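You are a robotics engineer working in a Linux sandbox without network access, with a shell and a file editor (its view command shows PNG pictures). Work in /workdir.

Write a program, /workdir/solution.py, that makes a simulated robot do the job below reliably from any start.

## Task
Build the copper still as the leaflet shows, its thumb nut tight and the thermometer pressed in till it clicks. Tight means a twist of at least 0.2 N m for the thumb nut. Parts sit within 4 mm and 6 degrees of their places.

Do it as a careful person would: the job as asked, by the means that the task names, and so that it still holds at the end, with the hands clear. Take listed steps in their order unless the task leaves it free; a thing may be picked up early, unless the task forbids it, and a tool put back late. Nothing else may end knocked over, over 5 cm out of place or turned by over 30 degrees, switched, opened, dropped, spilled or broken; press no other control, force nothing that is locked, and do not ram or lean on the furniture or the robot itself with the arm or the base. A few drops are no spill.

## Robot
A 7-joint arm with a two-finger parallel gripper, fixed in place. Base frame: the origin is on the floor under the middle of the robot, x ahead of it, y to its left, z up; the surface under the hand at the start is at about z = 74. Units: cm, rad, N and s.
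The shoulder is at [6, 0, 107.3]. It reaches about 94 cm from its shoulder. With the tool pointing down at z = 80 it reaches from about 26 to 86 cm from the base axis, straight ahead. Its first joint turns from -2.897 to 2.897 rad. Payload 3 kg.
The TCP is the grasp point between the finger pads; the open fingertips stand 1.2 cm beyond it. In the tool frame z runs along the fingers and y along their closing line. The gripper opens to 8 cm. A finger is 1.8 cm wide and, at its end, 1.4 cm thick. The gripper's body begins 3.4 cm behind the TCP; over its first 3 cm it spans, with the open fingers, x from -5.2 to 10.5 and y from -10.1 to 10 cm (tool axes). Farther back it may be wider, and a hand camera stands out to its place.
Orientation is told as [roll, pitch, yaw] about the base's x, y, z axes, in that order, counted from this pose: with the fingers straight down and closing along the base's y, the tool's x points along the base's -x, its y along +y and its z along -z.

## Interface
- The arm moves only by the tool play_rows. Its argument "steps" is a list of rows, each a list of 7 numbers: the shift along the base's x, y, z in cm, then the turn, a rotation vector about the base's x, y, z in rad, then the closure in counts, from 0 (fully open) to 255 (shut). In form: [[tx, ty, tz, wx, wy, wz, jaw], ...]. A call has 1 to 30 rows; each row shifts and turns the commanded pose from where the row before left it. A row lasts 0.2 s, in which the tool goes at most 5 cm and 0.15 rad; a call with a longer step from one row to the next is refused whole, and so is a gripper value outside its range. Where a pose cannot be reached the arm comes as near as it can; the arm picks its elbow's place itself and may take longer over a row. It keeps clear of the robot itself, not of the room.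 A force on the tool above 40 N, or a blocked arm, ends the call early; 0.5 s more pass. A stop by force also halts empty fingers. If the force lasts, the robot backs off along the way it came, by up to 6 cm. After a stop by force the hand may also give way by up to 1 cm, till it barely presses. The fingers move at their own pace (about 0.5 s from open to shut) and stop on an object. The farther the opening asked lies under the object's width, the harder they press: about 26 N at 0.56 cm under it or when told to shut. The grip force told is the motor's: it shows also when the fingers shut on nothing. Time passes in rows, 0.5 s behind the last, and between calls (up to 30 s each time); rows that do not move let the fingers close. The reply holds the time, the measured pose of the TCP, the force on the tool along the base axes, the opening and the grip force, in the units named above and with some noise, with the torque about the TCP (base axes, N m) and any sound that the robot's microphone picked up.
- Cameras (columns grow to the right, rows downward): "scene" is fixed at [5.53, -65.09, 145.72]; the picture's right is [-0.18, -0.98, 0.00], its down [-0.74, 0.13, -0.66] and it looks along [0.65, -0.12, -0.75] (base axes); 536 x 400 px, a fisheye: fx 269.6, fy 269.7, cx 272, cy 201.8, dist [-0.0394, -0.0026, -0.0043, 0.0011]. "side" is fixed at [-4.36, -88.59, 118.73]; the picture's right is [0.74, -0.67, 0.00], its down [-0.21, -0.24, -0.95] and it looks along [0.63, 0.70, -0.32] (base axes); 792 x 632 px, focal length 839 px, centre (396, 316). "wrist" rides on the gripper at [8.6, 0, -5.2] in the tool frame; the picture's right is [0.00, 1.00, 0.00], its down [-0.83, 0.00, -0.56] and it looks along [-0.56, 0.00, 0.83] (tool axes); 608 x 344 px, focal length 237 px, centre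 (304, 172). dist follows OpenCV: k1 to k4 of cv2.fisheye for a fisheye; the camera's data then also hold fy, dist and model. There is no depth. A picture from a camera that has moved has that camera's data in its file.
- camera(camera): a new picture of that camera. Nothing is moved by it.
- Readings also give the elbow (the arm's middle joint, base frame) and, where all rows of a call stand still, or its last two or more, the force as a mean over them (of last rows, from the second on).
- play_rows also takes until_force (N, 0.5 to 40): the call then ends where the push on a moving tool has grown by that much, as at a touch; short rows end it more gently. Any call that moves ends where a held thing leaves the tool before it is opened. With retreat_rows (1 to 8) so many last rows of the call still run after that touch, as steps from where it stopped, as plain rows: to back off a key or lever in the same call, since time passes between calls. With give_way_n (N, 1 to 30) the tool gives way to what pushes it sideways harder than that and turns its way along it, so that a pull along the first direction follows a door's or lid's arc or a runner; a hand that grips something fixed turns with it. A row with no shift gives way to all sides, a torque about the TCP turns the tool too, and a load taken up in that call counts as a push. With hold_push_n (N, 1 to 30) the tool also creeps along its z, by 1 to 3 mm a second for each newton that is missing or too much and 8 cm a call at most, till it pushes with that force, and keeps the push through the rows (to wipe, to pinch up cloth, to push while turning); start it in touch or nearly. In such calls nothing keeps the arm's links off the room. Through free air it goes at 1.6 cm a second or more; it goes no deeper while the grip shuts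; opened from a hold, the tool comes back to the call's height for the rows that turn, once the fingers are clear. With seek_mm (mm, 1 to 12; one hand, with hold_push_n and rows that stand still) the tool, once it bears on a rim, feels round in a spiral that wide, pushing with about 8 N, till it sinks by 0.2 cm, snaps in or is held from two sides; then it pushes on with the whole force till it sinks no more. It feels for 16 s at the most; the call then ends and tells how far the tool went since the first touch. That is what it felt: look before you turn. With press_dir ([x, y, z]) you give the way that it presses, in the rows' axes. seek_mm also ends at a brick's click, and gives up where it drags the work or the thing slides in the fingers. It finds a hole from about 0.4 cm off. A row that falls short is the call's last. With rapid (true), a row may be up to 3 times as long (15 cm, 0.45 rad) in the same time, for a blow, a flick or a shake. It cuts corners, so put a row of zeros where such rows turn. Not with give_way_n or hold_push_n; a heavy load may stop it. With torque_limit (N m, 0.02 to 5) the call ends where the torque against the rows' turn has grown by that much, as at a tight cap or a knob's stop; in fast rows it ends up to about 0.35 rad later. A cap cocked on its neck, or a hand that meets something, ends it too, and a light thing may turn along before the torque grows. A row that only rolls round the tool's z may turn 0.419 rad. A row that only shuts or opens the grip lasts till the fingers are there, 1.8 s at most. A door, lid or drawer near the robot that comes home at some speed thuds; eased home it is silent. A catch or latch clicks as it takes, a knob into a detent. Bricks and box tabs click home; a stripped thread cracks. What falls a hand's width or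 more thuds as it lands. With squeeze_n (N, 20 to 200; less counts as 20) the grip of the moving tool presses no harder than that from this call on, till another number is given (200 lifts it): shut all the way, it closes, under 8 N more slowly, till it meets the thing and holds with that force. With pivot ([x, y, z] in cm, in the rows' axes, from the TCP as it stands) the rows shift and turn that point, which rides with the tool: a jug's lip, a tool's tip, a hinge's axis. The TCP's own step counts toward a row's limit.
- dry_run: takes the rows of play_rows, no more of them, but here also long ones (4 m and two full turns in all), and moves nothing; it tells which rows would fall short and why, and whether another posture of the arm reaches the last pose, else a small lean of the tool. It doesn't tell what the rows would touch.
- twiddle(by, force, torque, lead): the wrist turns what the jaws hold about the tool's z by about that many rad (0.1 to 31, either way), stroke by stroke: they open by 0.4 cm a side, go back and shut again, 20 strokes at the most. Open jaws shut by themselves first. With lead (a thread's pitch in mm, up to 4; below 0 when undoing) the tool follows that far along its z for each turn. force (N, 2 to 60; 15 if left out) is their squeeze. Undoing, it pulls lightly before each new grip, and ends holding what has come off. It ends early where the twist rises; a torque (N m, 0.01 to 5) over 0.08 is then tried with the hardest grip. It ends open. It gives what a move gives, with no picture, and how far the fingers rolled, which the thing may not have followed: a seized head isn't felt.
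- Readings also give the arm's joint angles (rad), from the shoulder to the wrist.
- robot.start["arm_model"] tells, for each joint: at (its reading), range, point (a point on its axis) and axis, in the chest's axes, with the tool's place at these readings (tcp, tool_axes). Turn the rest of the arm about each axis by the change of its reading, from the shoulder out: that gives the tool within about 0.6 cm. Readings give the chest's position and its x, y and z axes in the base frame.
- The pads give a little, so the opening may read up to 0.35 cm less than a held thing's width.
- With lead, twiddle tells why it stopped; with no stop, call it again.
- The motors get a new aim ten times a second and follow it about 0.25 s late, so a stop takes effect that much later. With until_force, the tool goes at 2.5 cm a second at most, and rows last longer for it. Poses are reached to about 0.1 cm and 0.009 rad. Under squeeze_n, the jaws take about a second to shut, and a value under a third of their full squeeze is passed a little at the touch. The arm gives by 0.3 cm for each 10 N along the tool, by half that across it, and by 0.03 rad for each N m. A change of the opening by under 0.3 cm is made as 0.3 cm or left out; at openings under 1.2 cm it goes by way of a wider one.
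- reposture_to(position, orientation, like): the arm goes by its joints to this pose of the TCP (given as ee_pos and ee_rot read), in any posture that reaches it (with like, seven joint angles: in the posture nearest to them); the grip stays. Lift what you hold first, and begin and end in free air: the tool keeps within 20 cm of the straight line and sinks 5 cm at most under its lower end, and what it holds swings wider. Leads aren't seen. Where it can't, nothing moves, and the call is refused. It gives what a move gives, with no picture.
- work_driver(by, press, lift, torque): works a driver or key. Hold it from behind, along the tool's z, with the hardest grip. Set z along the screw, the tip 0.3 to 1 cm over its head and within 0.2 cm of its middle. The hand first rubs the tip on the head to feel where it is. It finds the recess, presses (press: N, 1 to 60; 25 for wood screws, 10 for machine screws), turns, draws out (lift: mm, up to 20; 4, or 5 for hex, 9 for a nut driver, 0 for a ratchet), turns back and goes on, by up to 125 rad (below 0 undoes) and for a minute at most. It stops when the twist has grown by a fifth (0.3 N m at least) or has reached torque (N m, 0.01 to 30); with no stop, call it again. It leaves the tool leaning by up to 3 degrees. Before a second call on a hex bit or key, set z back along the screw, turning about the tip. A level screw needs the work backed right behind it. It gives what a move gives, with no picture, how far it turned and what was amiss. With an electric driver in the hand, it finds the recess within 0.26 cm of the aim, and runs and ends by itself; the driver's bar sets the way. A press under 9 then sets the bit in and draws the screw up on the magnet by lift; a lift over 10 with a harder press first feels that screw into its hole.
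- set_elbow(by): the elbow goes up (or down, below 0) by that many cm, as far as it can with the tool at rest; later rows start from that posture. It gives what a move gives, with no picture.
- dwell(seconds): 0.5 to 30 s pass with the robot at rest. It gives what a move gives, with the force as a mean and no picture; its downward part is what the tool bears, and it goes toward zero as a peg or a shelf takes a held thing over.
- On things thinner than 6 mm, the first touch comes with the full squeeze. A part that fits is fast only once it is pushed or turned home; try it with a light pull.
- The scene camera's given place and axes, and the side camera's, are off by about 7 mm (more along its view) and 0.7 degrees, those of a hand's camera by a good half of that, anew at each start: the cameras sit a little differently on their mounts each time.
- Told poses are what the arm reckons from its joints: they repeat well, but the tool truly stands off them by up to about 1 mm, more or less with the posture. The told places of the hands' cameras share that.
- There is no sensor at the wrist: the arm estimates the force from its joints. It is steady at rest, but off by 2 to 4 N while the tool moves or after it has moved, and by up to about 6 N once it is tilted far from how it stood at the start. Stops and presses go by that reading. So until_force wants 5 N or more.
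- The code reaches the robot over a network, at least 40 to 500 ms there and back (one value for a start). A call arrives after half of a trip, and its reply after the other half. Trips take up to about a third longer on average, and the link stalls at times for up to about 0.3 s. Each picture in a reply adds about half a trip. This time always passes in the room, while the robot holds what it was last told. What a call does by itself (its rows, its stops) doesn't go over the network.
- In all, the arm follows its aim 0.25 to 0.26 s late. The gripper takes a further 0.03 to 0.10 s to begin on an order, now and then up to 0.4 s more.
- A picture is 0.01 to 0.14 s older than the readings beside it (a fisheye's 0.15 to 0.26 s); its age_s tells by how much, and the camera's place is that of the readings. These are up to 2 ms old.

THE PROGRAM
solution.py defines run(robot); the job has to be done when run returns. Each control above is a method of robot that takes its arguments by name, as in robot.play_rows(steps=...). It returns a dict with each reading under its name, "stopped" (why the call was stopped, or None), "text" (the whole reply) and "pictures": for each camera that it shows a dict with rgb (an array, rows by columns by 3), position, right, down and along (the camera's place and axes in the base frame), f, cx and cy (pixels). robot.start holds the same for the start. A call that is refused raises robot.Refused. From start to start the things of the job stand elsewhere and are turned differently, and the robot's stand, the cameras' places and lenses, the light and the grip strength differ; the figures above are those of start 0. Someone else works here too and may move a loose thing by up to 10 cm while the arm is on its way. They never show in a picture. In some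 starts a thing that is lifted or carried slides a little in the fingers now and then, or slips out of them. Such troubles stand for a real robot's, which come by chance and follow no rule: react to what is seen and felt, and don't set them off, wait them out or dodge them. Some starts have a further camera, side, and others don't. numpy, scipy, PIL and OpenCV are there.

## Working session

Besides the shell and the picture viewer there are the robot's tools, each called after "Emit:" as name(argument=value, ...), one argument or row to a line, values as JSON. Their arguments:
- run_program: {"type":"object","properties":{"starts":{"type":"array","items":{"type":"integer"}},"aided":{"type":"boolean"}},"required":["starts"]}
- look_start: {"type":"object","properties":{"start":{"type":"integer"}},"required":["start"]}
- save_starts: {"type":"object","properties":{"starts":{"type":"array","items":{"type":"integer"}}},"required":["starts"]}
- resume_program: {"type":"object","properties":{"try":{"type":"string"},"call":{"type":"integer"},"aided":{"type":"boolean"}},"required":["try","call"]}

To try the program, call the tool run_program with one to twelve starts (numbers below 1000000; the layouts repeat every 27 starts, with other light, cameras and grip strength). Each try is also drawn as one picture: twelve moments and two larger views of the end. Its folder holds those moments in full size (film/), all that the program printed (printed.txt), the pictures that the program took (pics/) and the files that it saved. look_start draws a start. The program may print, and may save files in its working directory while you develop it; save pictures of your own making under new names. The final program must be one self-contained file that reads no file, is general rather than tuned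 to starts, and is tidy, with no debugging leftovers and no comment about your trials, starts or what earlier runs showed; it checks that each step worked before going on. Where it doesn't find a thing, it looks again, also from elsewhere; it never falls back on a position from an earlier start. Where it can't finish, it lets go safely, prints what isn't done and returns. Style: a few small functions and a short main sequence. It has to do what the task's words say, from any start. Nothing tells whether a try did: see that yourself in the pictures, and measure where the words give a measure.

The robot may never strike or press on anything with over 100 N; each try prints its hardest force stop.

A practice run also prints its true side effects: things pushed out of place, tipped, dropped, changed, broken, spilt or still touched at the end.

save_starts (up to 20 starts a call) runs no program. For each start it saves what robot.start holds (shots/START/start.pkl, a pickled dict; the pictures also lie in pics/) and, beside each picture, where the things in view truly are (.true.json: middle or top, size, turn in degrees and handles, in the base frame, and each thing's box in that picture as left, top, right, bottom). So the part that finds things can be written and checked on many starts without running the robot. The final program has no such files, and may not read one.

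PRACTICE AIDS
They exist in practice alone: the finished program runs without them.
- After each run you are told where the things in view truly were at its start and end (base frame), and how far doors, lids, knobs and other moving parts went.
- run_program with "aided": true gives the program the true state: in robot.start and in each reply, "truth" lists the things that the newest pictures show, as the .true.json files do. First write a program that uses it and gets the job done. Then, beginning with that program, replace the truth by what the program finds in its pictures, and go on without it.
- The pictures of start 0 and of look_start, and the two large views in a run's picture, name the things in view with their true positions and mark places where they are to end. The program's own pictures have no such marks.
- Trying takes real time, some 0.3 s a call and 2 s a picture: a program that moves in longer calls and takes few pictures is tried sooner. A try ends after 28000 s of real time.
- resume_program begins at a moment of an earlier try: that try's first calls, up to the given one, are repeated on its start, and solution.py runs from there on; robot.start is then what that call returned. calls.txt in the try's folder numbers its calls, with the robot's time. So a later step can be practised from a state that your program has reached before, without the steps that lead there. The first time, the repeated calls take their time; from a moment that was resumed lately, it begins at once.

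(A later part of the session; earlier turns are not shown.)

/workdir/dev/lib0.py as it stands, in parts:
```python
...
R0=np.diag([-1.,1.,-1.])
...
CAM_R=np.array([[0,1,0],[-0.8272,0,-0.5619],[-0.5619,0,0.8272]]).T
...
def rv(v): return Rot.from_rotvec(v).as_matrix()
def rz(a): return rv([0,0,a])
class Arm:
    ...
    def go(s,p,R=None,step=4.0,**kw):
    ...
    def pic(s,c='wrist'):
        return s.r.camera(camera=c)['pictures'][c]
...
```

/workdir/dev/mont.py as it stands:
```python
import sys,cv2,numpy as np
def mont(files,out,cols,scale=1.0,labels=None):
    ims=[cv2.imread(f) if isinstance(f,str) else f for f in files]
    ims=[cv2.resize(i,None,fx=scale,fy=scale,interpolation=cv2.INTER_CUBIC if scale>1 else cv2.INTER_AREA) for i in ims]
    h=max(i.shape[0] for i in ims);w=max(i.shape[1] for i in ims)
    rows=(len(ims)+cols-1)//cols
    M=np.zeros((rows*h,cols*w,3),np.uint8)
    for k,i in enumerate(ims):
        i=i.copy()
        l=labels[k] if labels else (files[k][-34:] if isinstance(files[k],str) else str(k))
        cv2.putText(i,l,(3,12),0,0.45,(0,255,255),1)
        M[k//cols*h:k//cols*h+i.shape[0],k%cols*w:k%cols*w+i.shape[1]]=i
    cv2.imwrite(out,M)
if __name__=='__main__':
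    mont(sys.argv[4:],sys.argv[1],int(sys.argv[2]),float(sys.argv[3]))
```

View /workdir/dev/v/m.png

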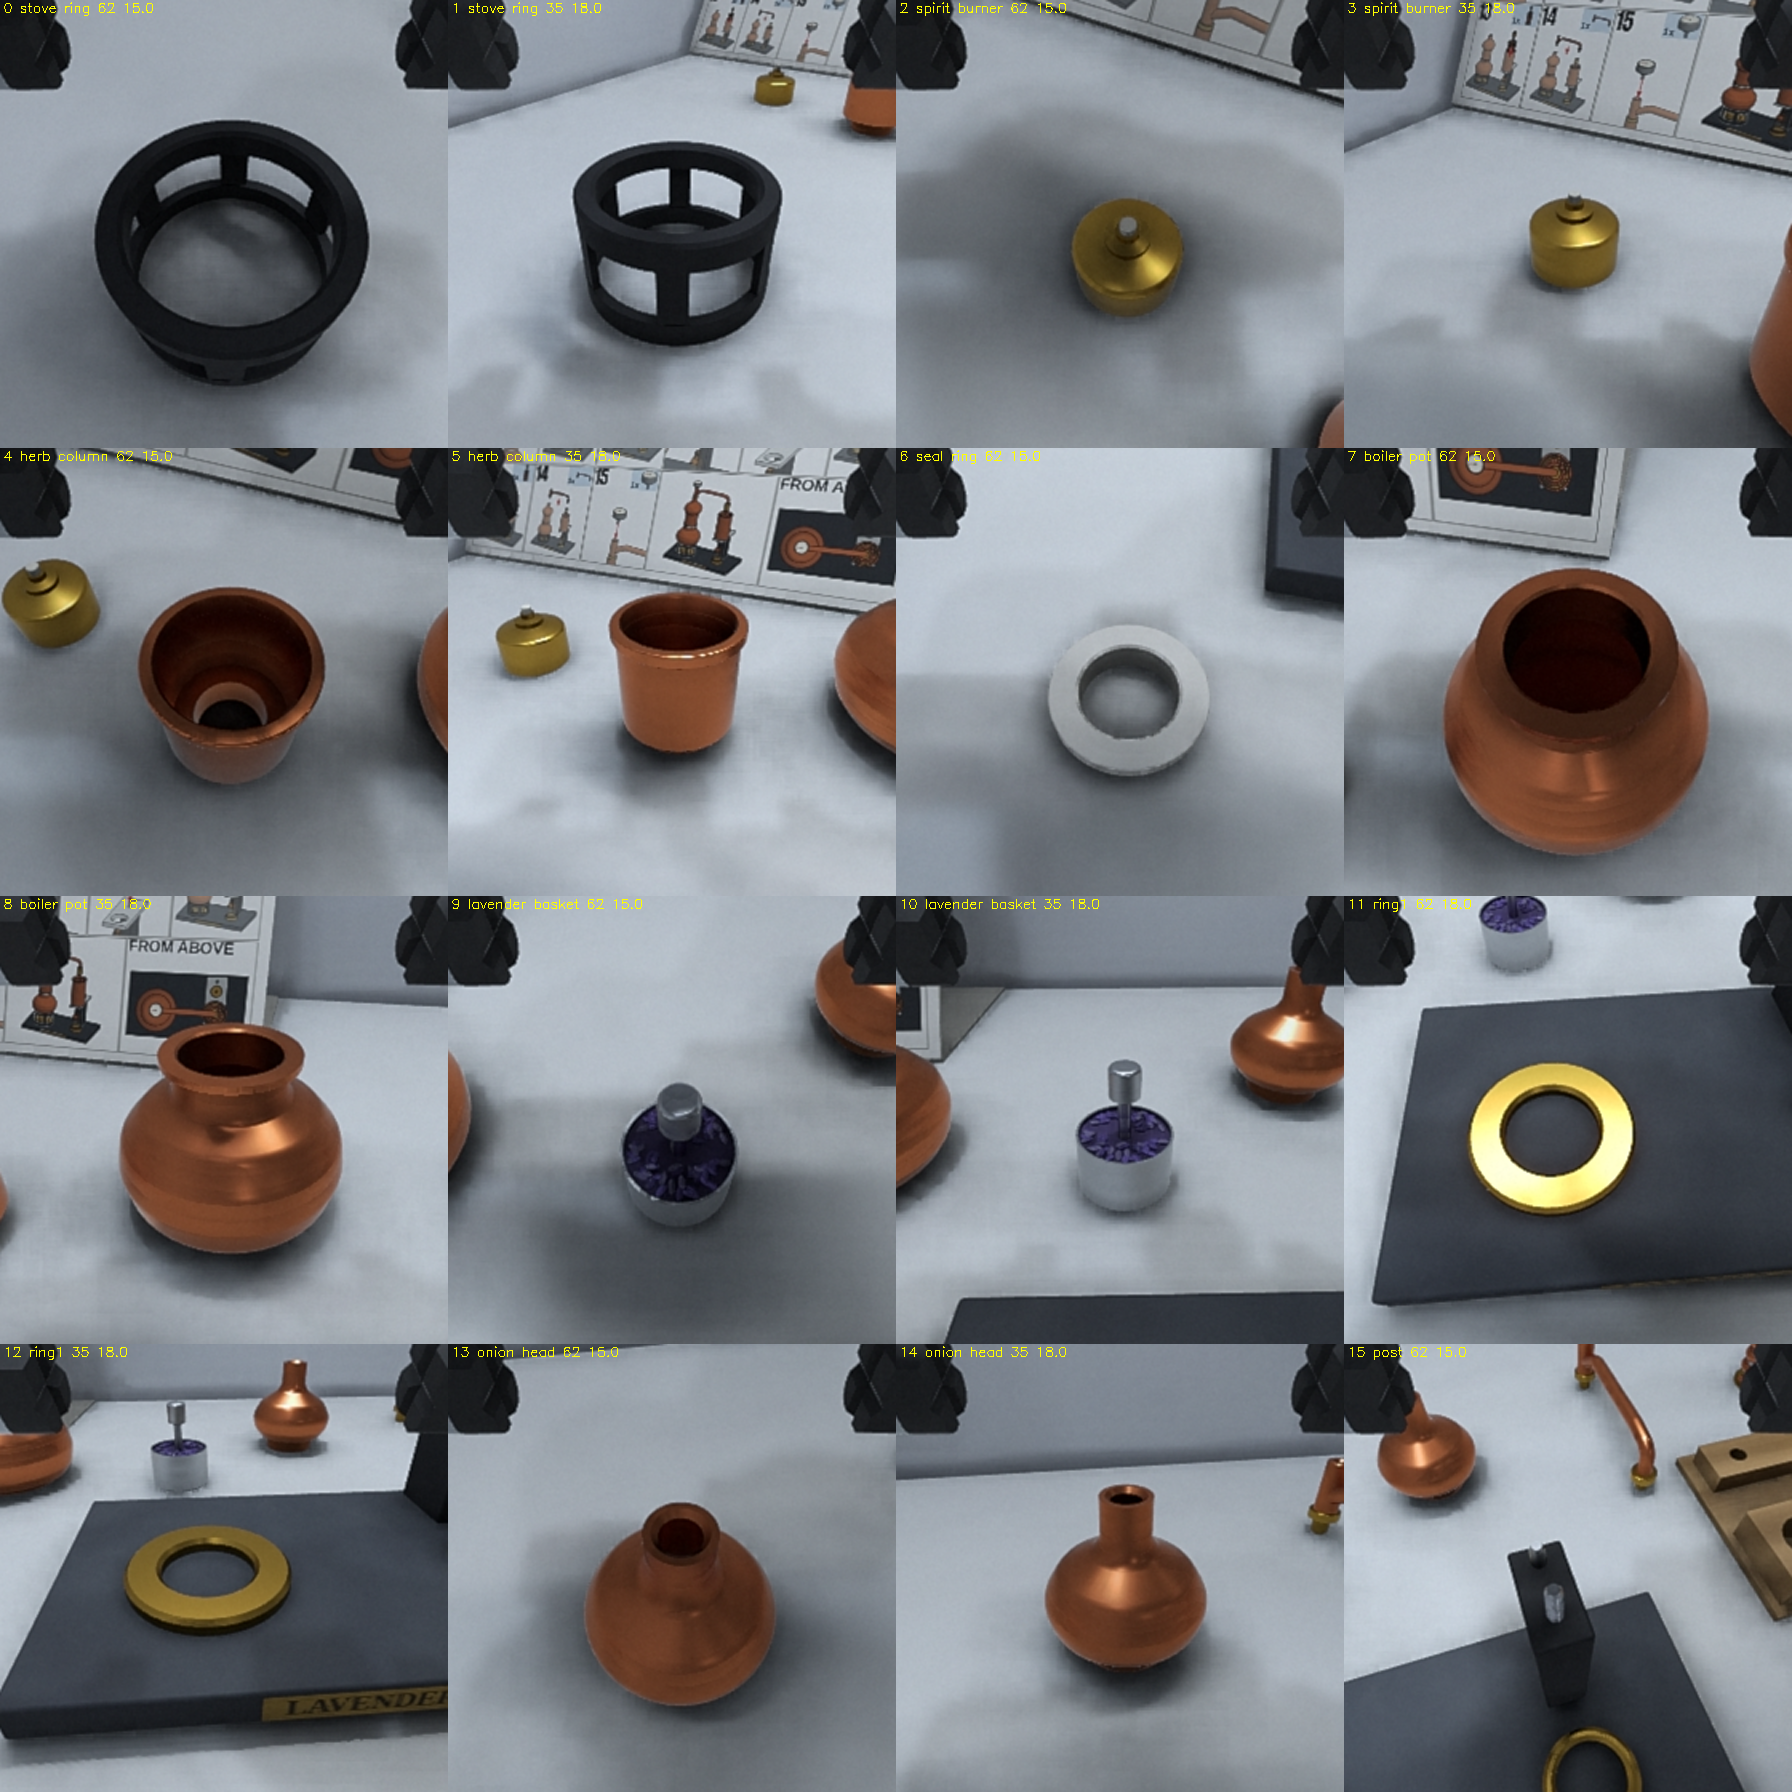

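View /workdir/dev/v/m2.png

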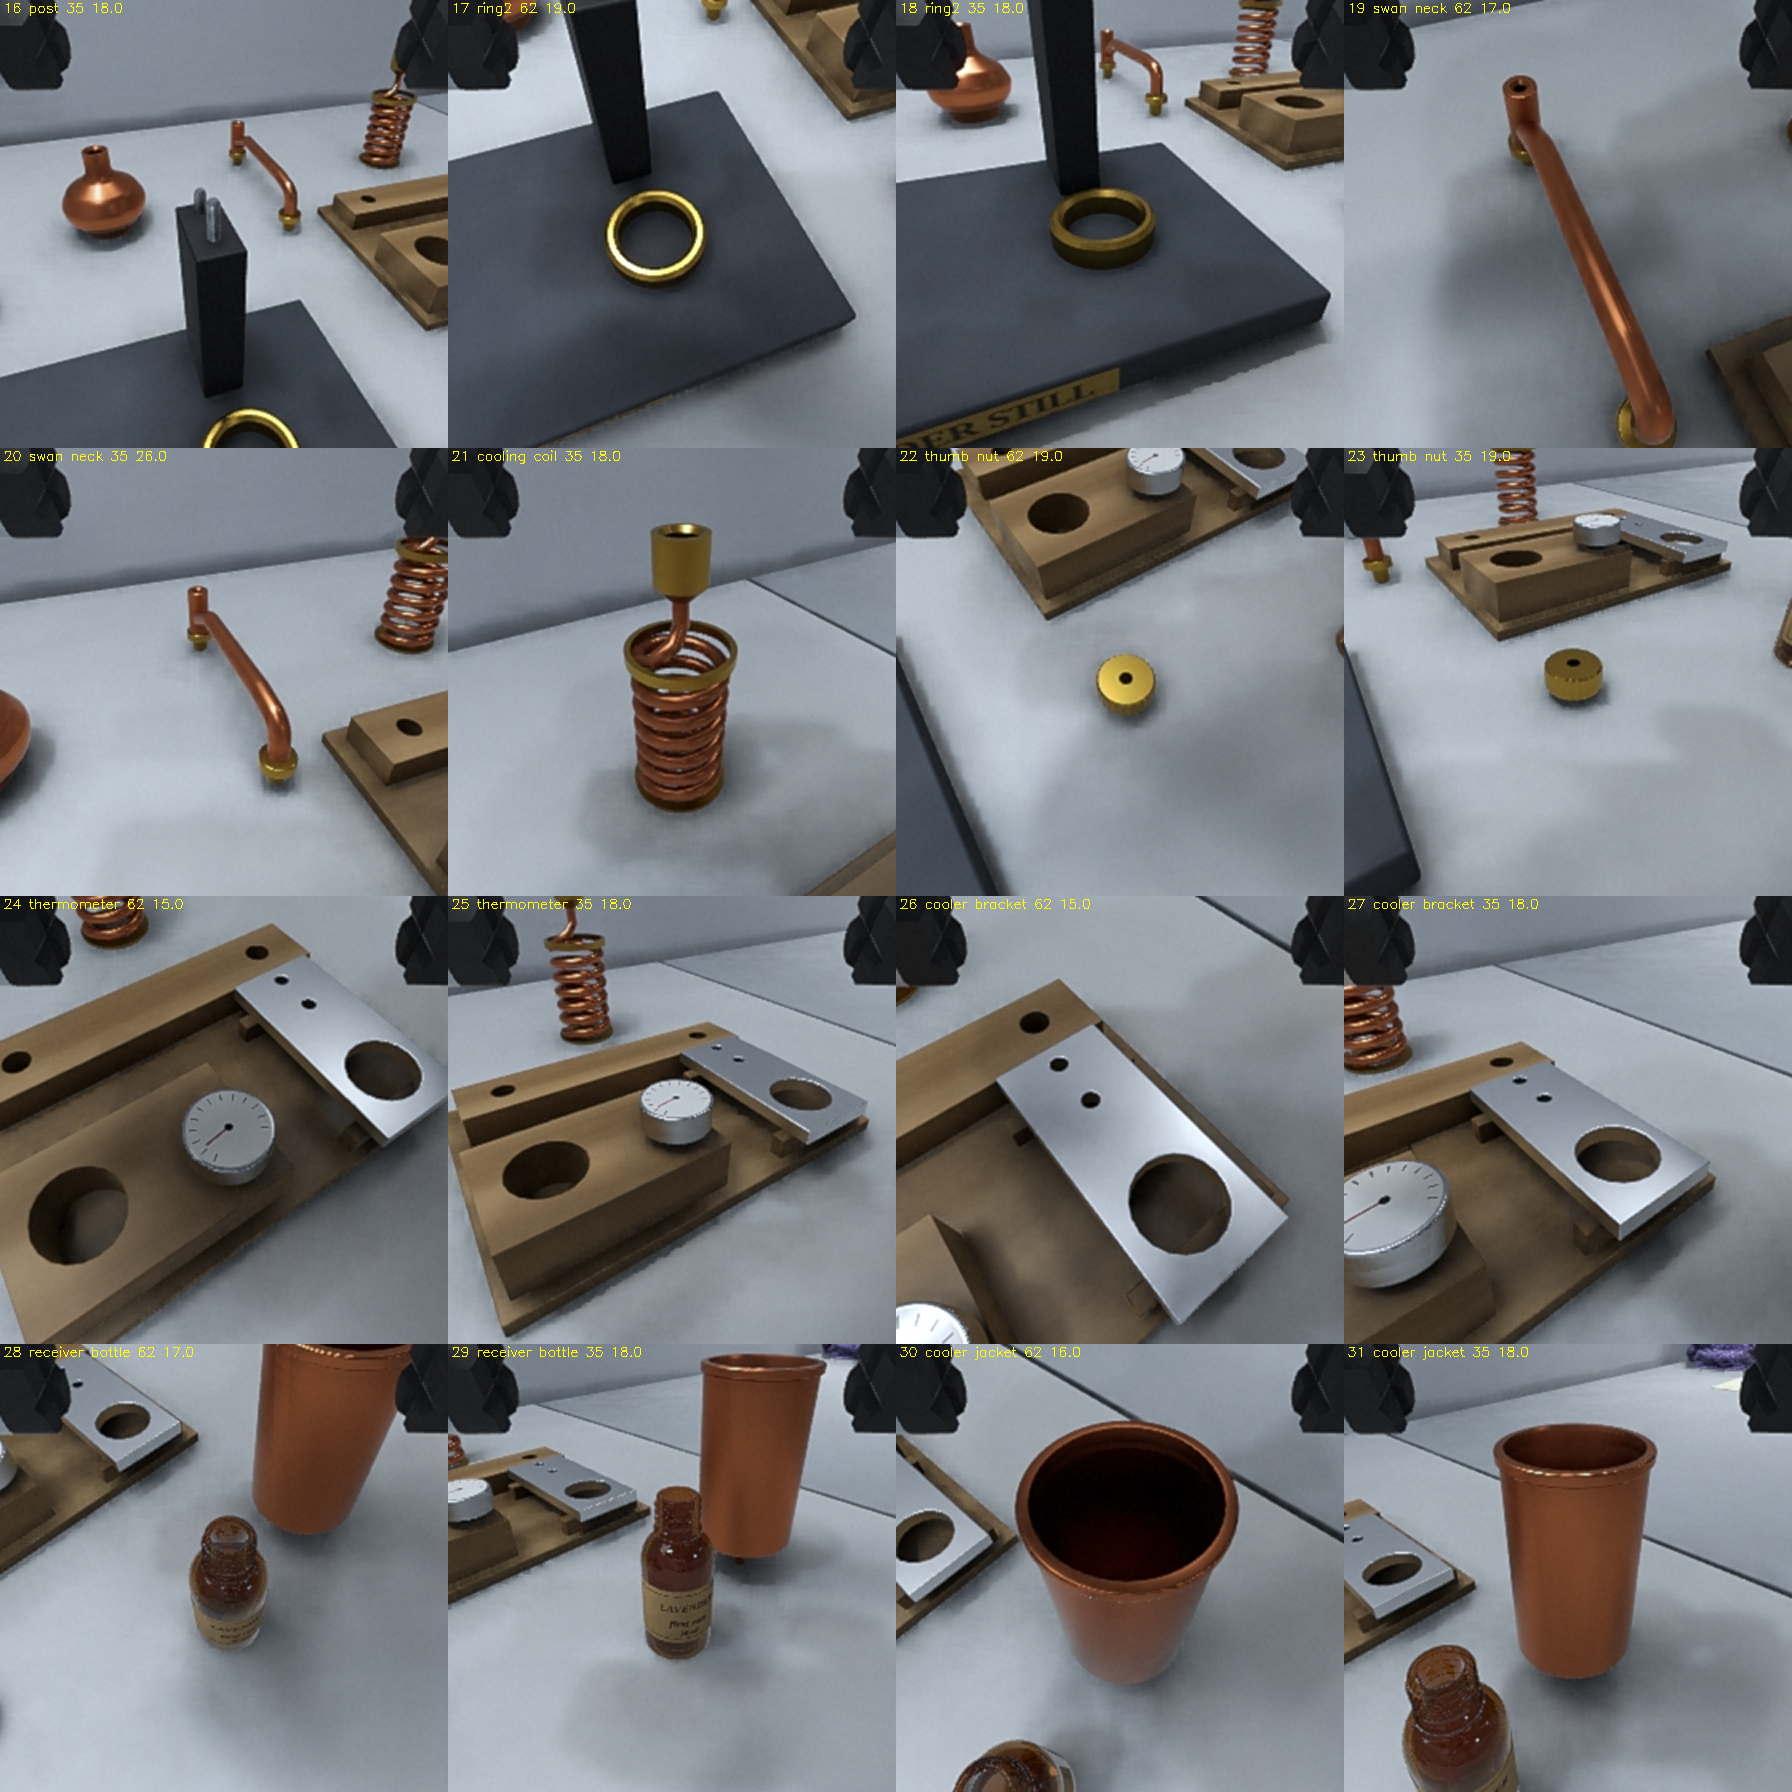

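```bash
cd /workdir; python3 -c "
import sys,pickle,os;sys.path.insert(0,'dev')
from lib0 import *
from mont import mont
np.set_printoptions(precision=4,suppress=True,linewidth=200)
L=pickle.load(open('runs/005_start0/log.pkl','rb'))
def mount(pos,rot,c):
    R=Rot.from_euler('xyz',rot).as_matrix()@R0
    return np.r_[R.T@(np.array(c['position'])-pos),Rot.from_matrix(R.T@np.column_stack([c['right'],c['down'],c['along']])@CAM_R.T).as_rotvec()]
M=np.array([mount(l['pos'],l['rot'],l['cam']) for l in L]);print(M.mean(0),M.std(0));print(M[:6])
print(np.array([np.r_[Rot.from_matrix(Rot.from_euler('xyz',l['rot']).as_matrix()@R0@l['cmd'][1].T).as_rotvec()] for l in L]).std(0))
M=[]
for s in os.listdir('shots'):
    d=pickle.load(open(f'shots/{s}/start.pkl','rb'));M.append(mount(d['ee_pos'],d['ee_rot'],d['pictures']['wrist']))
M=np.array(M);print(M.mean(0),M.std(0))
S=[1,2,5,7,8,11,13,20,21,23,26,1000]
mont([f'shots/{s}/pics/000_wrist.png' for s in S],'dev/v/m.png',3,1)
"
```

```text
[ 8.6108 -0.0189 -5.278  -0.     -0.0002 -0.0015] [0.0314 0.0307 0.0301 0.0008 0.001  0.0006]
[[ 8.626  -0.0338 -5.283   0.0012 -0.0002 -0.0017]
 [ 8.563  -0.043  -5.2814 -0.0022 -0.0019 -0.0019]
 [ 8.6022 -0.0569 -5.3021  0.      0.0007 -0.0014]
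 [ 8.5848 -0.0661 -5.3122 -0.0006  0.0012 -0.0011]
 [ 8.7108 -0.0566 -5.3024 -0.0005 -0.0003 -0.0027]
 [ 8.6058 -0.0586 -5.2778 -0.0011  0.0007 -0.0019]]
[0.0025 0.0027 0.0025]
[ 8.6397  0.0128 -5.2907 -0.     -0.0004 -0.0001] [0.0332 0.0352 0.0202 0.0011 0.001  0.0009]
```

View /workdir/dev/v/m.png

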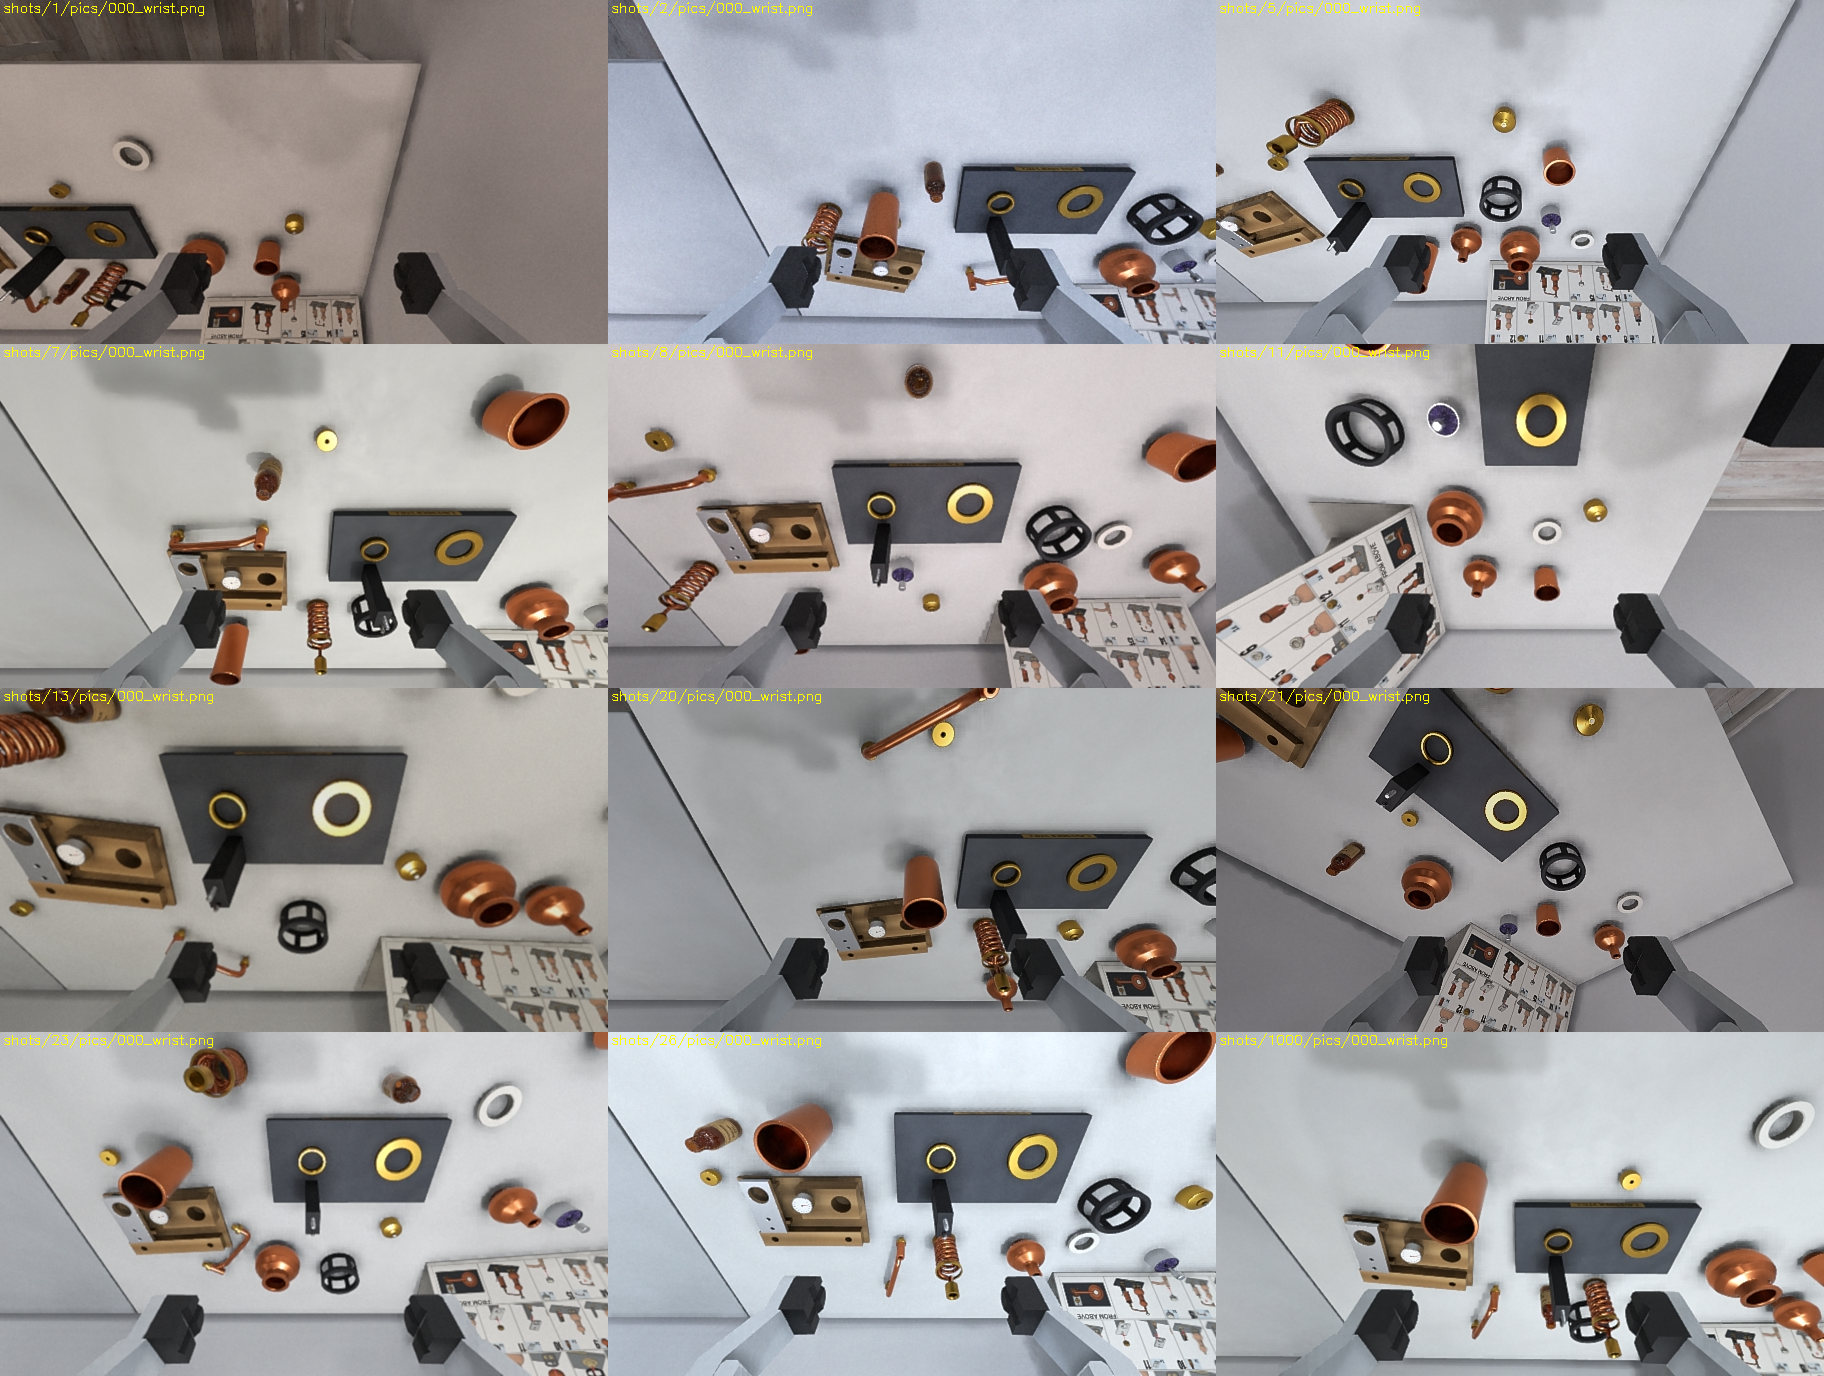

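```bash
cd /workdir; cat dev/lib0.py > solution.py; cat >> solution.py <<'E'
LOG=[];T={}
def shot(A,tag):
    r=A.r.camera(camera='wrist');c=r['pictures']['wrist']
    for t in r.get('truth',[]): T[t['name']]=t
    LOG.append(dict(tag=tag,cam=c,pos=A.last['ee_pos'],rot=A.last['ee_rot'],cmd=(A.p.copy(),A.R.copy()),q=A.last['joint angles'],w=A.last['gripper_width']))
def polar(az,r,z,pitch=0,yaw=0):
    return np.array([6+r*np.cos(az),r*np.sin(az),z]),rz(az)@rv([0,-pitch,0])@rz(yaw)@R0
def still(A,n=2): A.last=A.r.play_rows(steps=[[0,0,0,0,0,0,A.jaw]]*n)
def run(robot):
    A=Arm(robot)
    for t in robot.start['truth']: T[t['name']]=t
    az=np.arctan2(A.p[1],A.p[0]-6)
    A.go(*polar(az,40,112,-0.15))
    A.last=robot.set_elbow(by=20); print(A.last['joint angles'])
    shot(A,'first')
    for d in (-0.6,-1.2,0.6):
        if 'still base' in T: break
        A.go(*polar(az+d,40,112,-0.15)); shot(A,'first')
    b=T['still base']; n=np.radians(b['yaw']+90); n=(n+np.pi)%(2*np.pi)-np.pi
    for r,pitch,ds in ((34,-0.2,(0.66,0,-0.66)),(58,-0.1,(-0.55,0,0.55))):
        for d in ds:
            A.go(*polar(n+d,r,110,pitch)); shot(A,'survey')
    c=np.array(b['centre']); az=np.arctan2(c[1],c[0]-6); r=np.hypot(c[1],c[0]-6)
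    for yaw in (-1.5,-0.5,0.5,1.5,2.6):
        A.go(*polar(az,r,93,0,yaw)); still(A); shot(A,'cal')
    A.go(*polar(az,r-8,93,0,1.0))
    A.go(*polar(az,r-12,92,0.35,0)); still(A); shot(A,'cal')
    A.go(*polar(az,r+8,95,-0.45,0)); shot(A,'cal')
    for k in range(3):
        still(A,2); c=A.pic(); print(A.last['ee_pos'],A.last['ee_rot'],c['position'],c['right'])
    pickle.dump((LOG,T),open('log.pkl','wb'))
E
```

```text
(no output)
```

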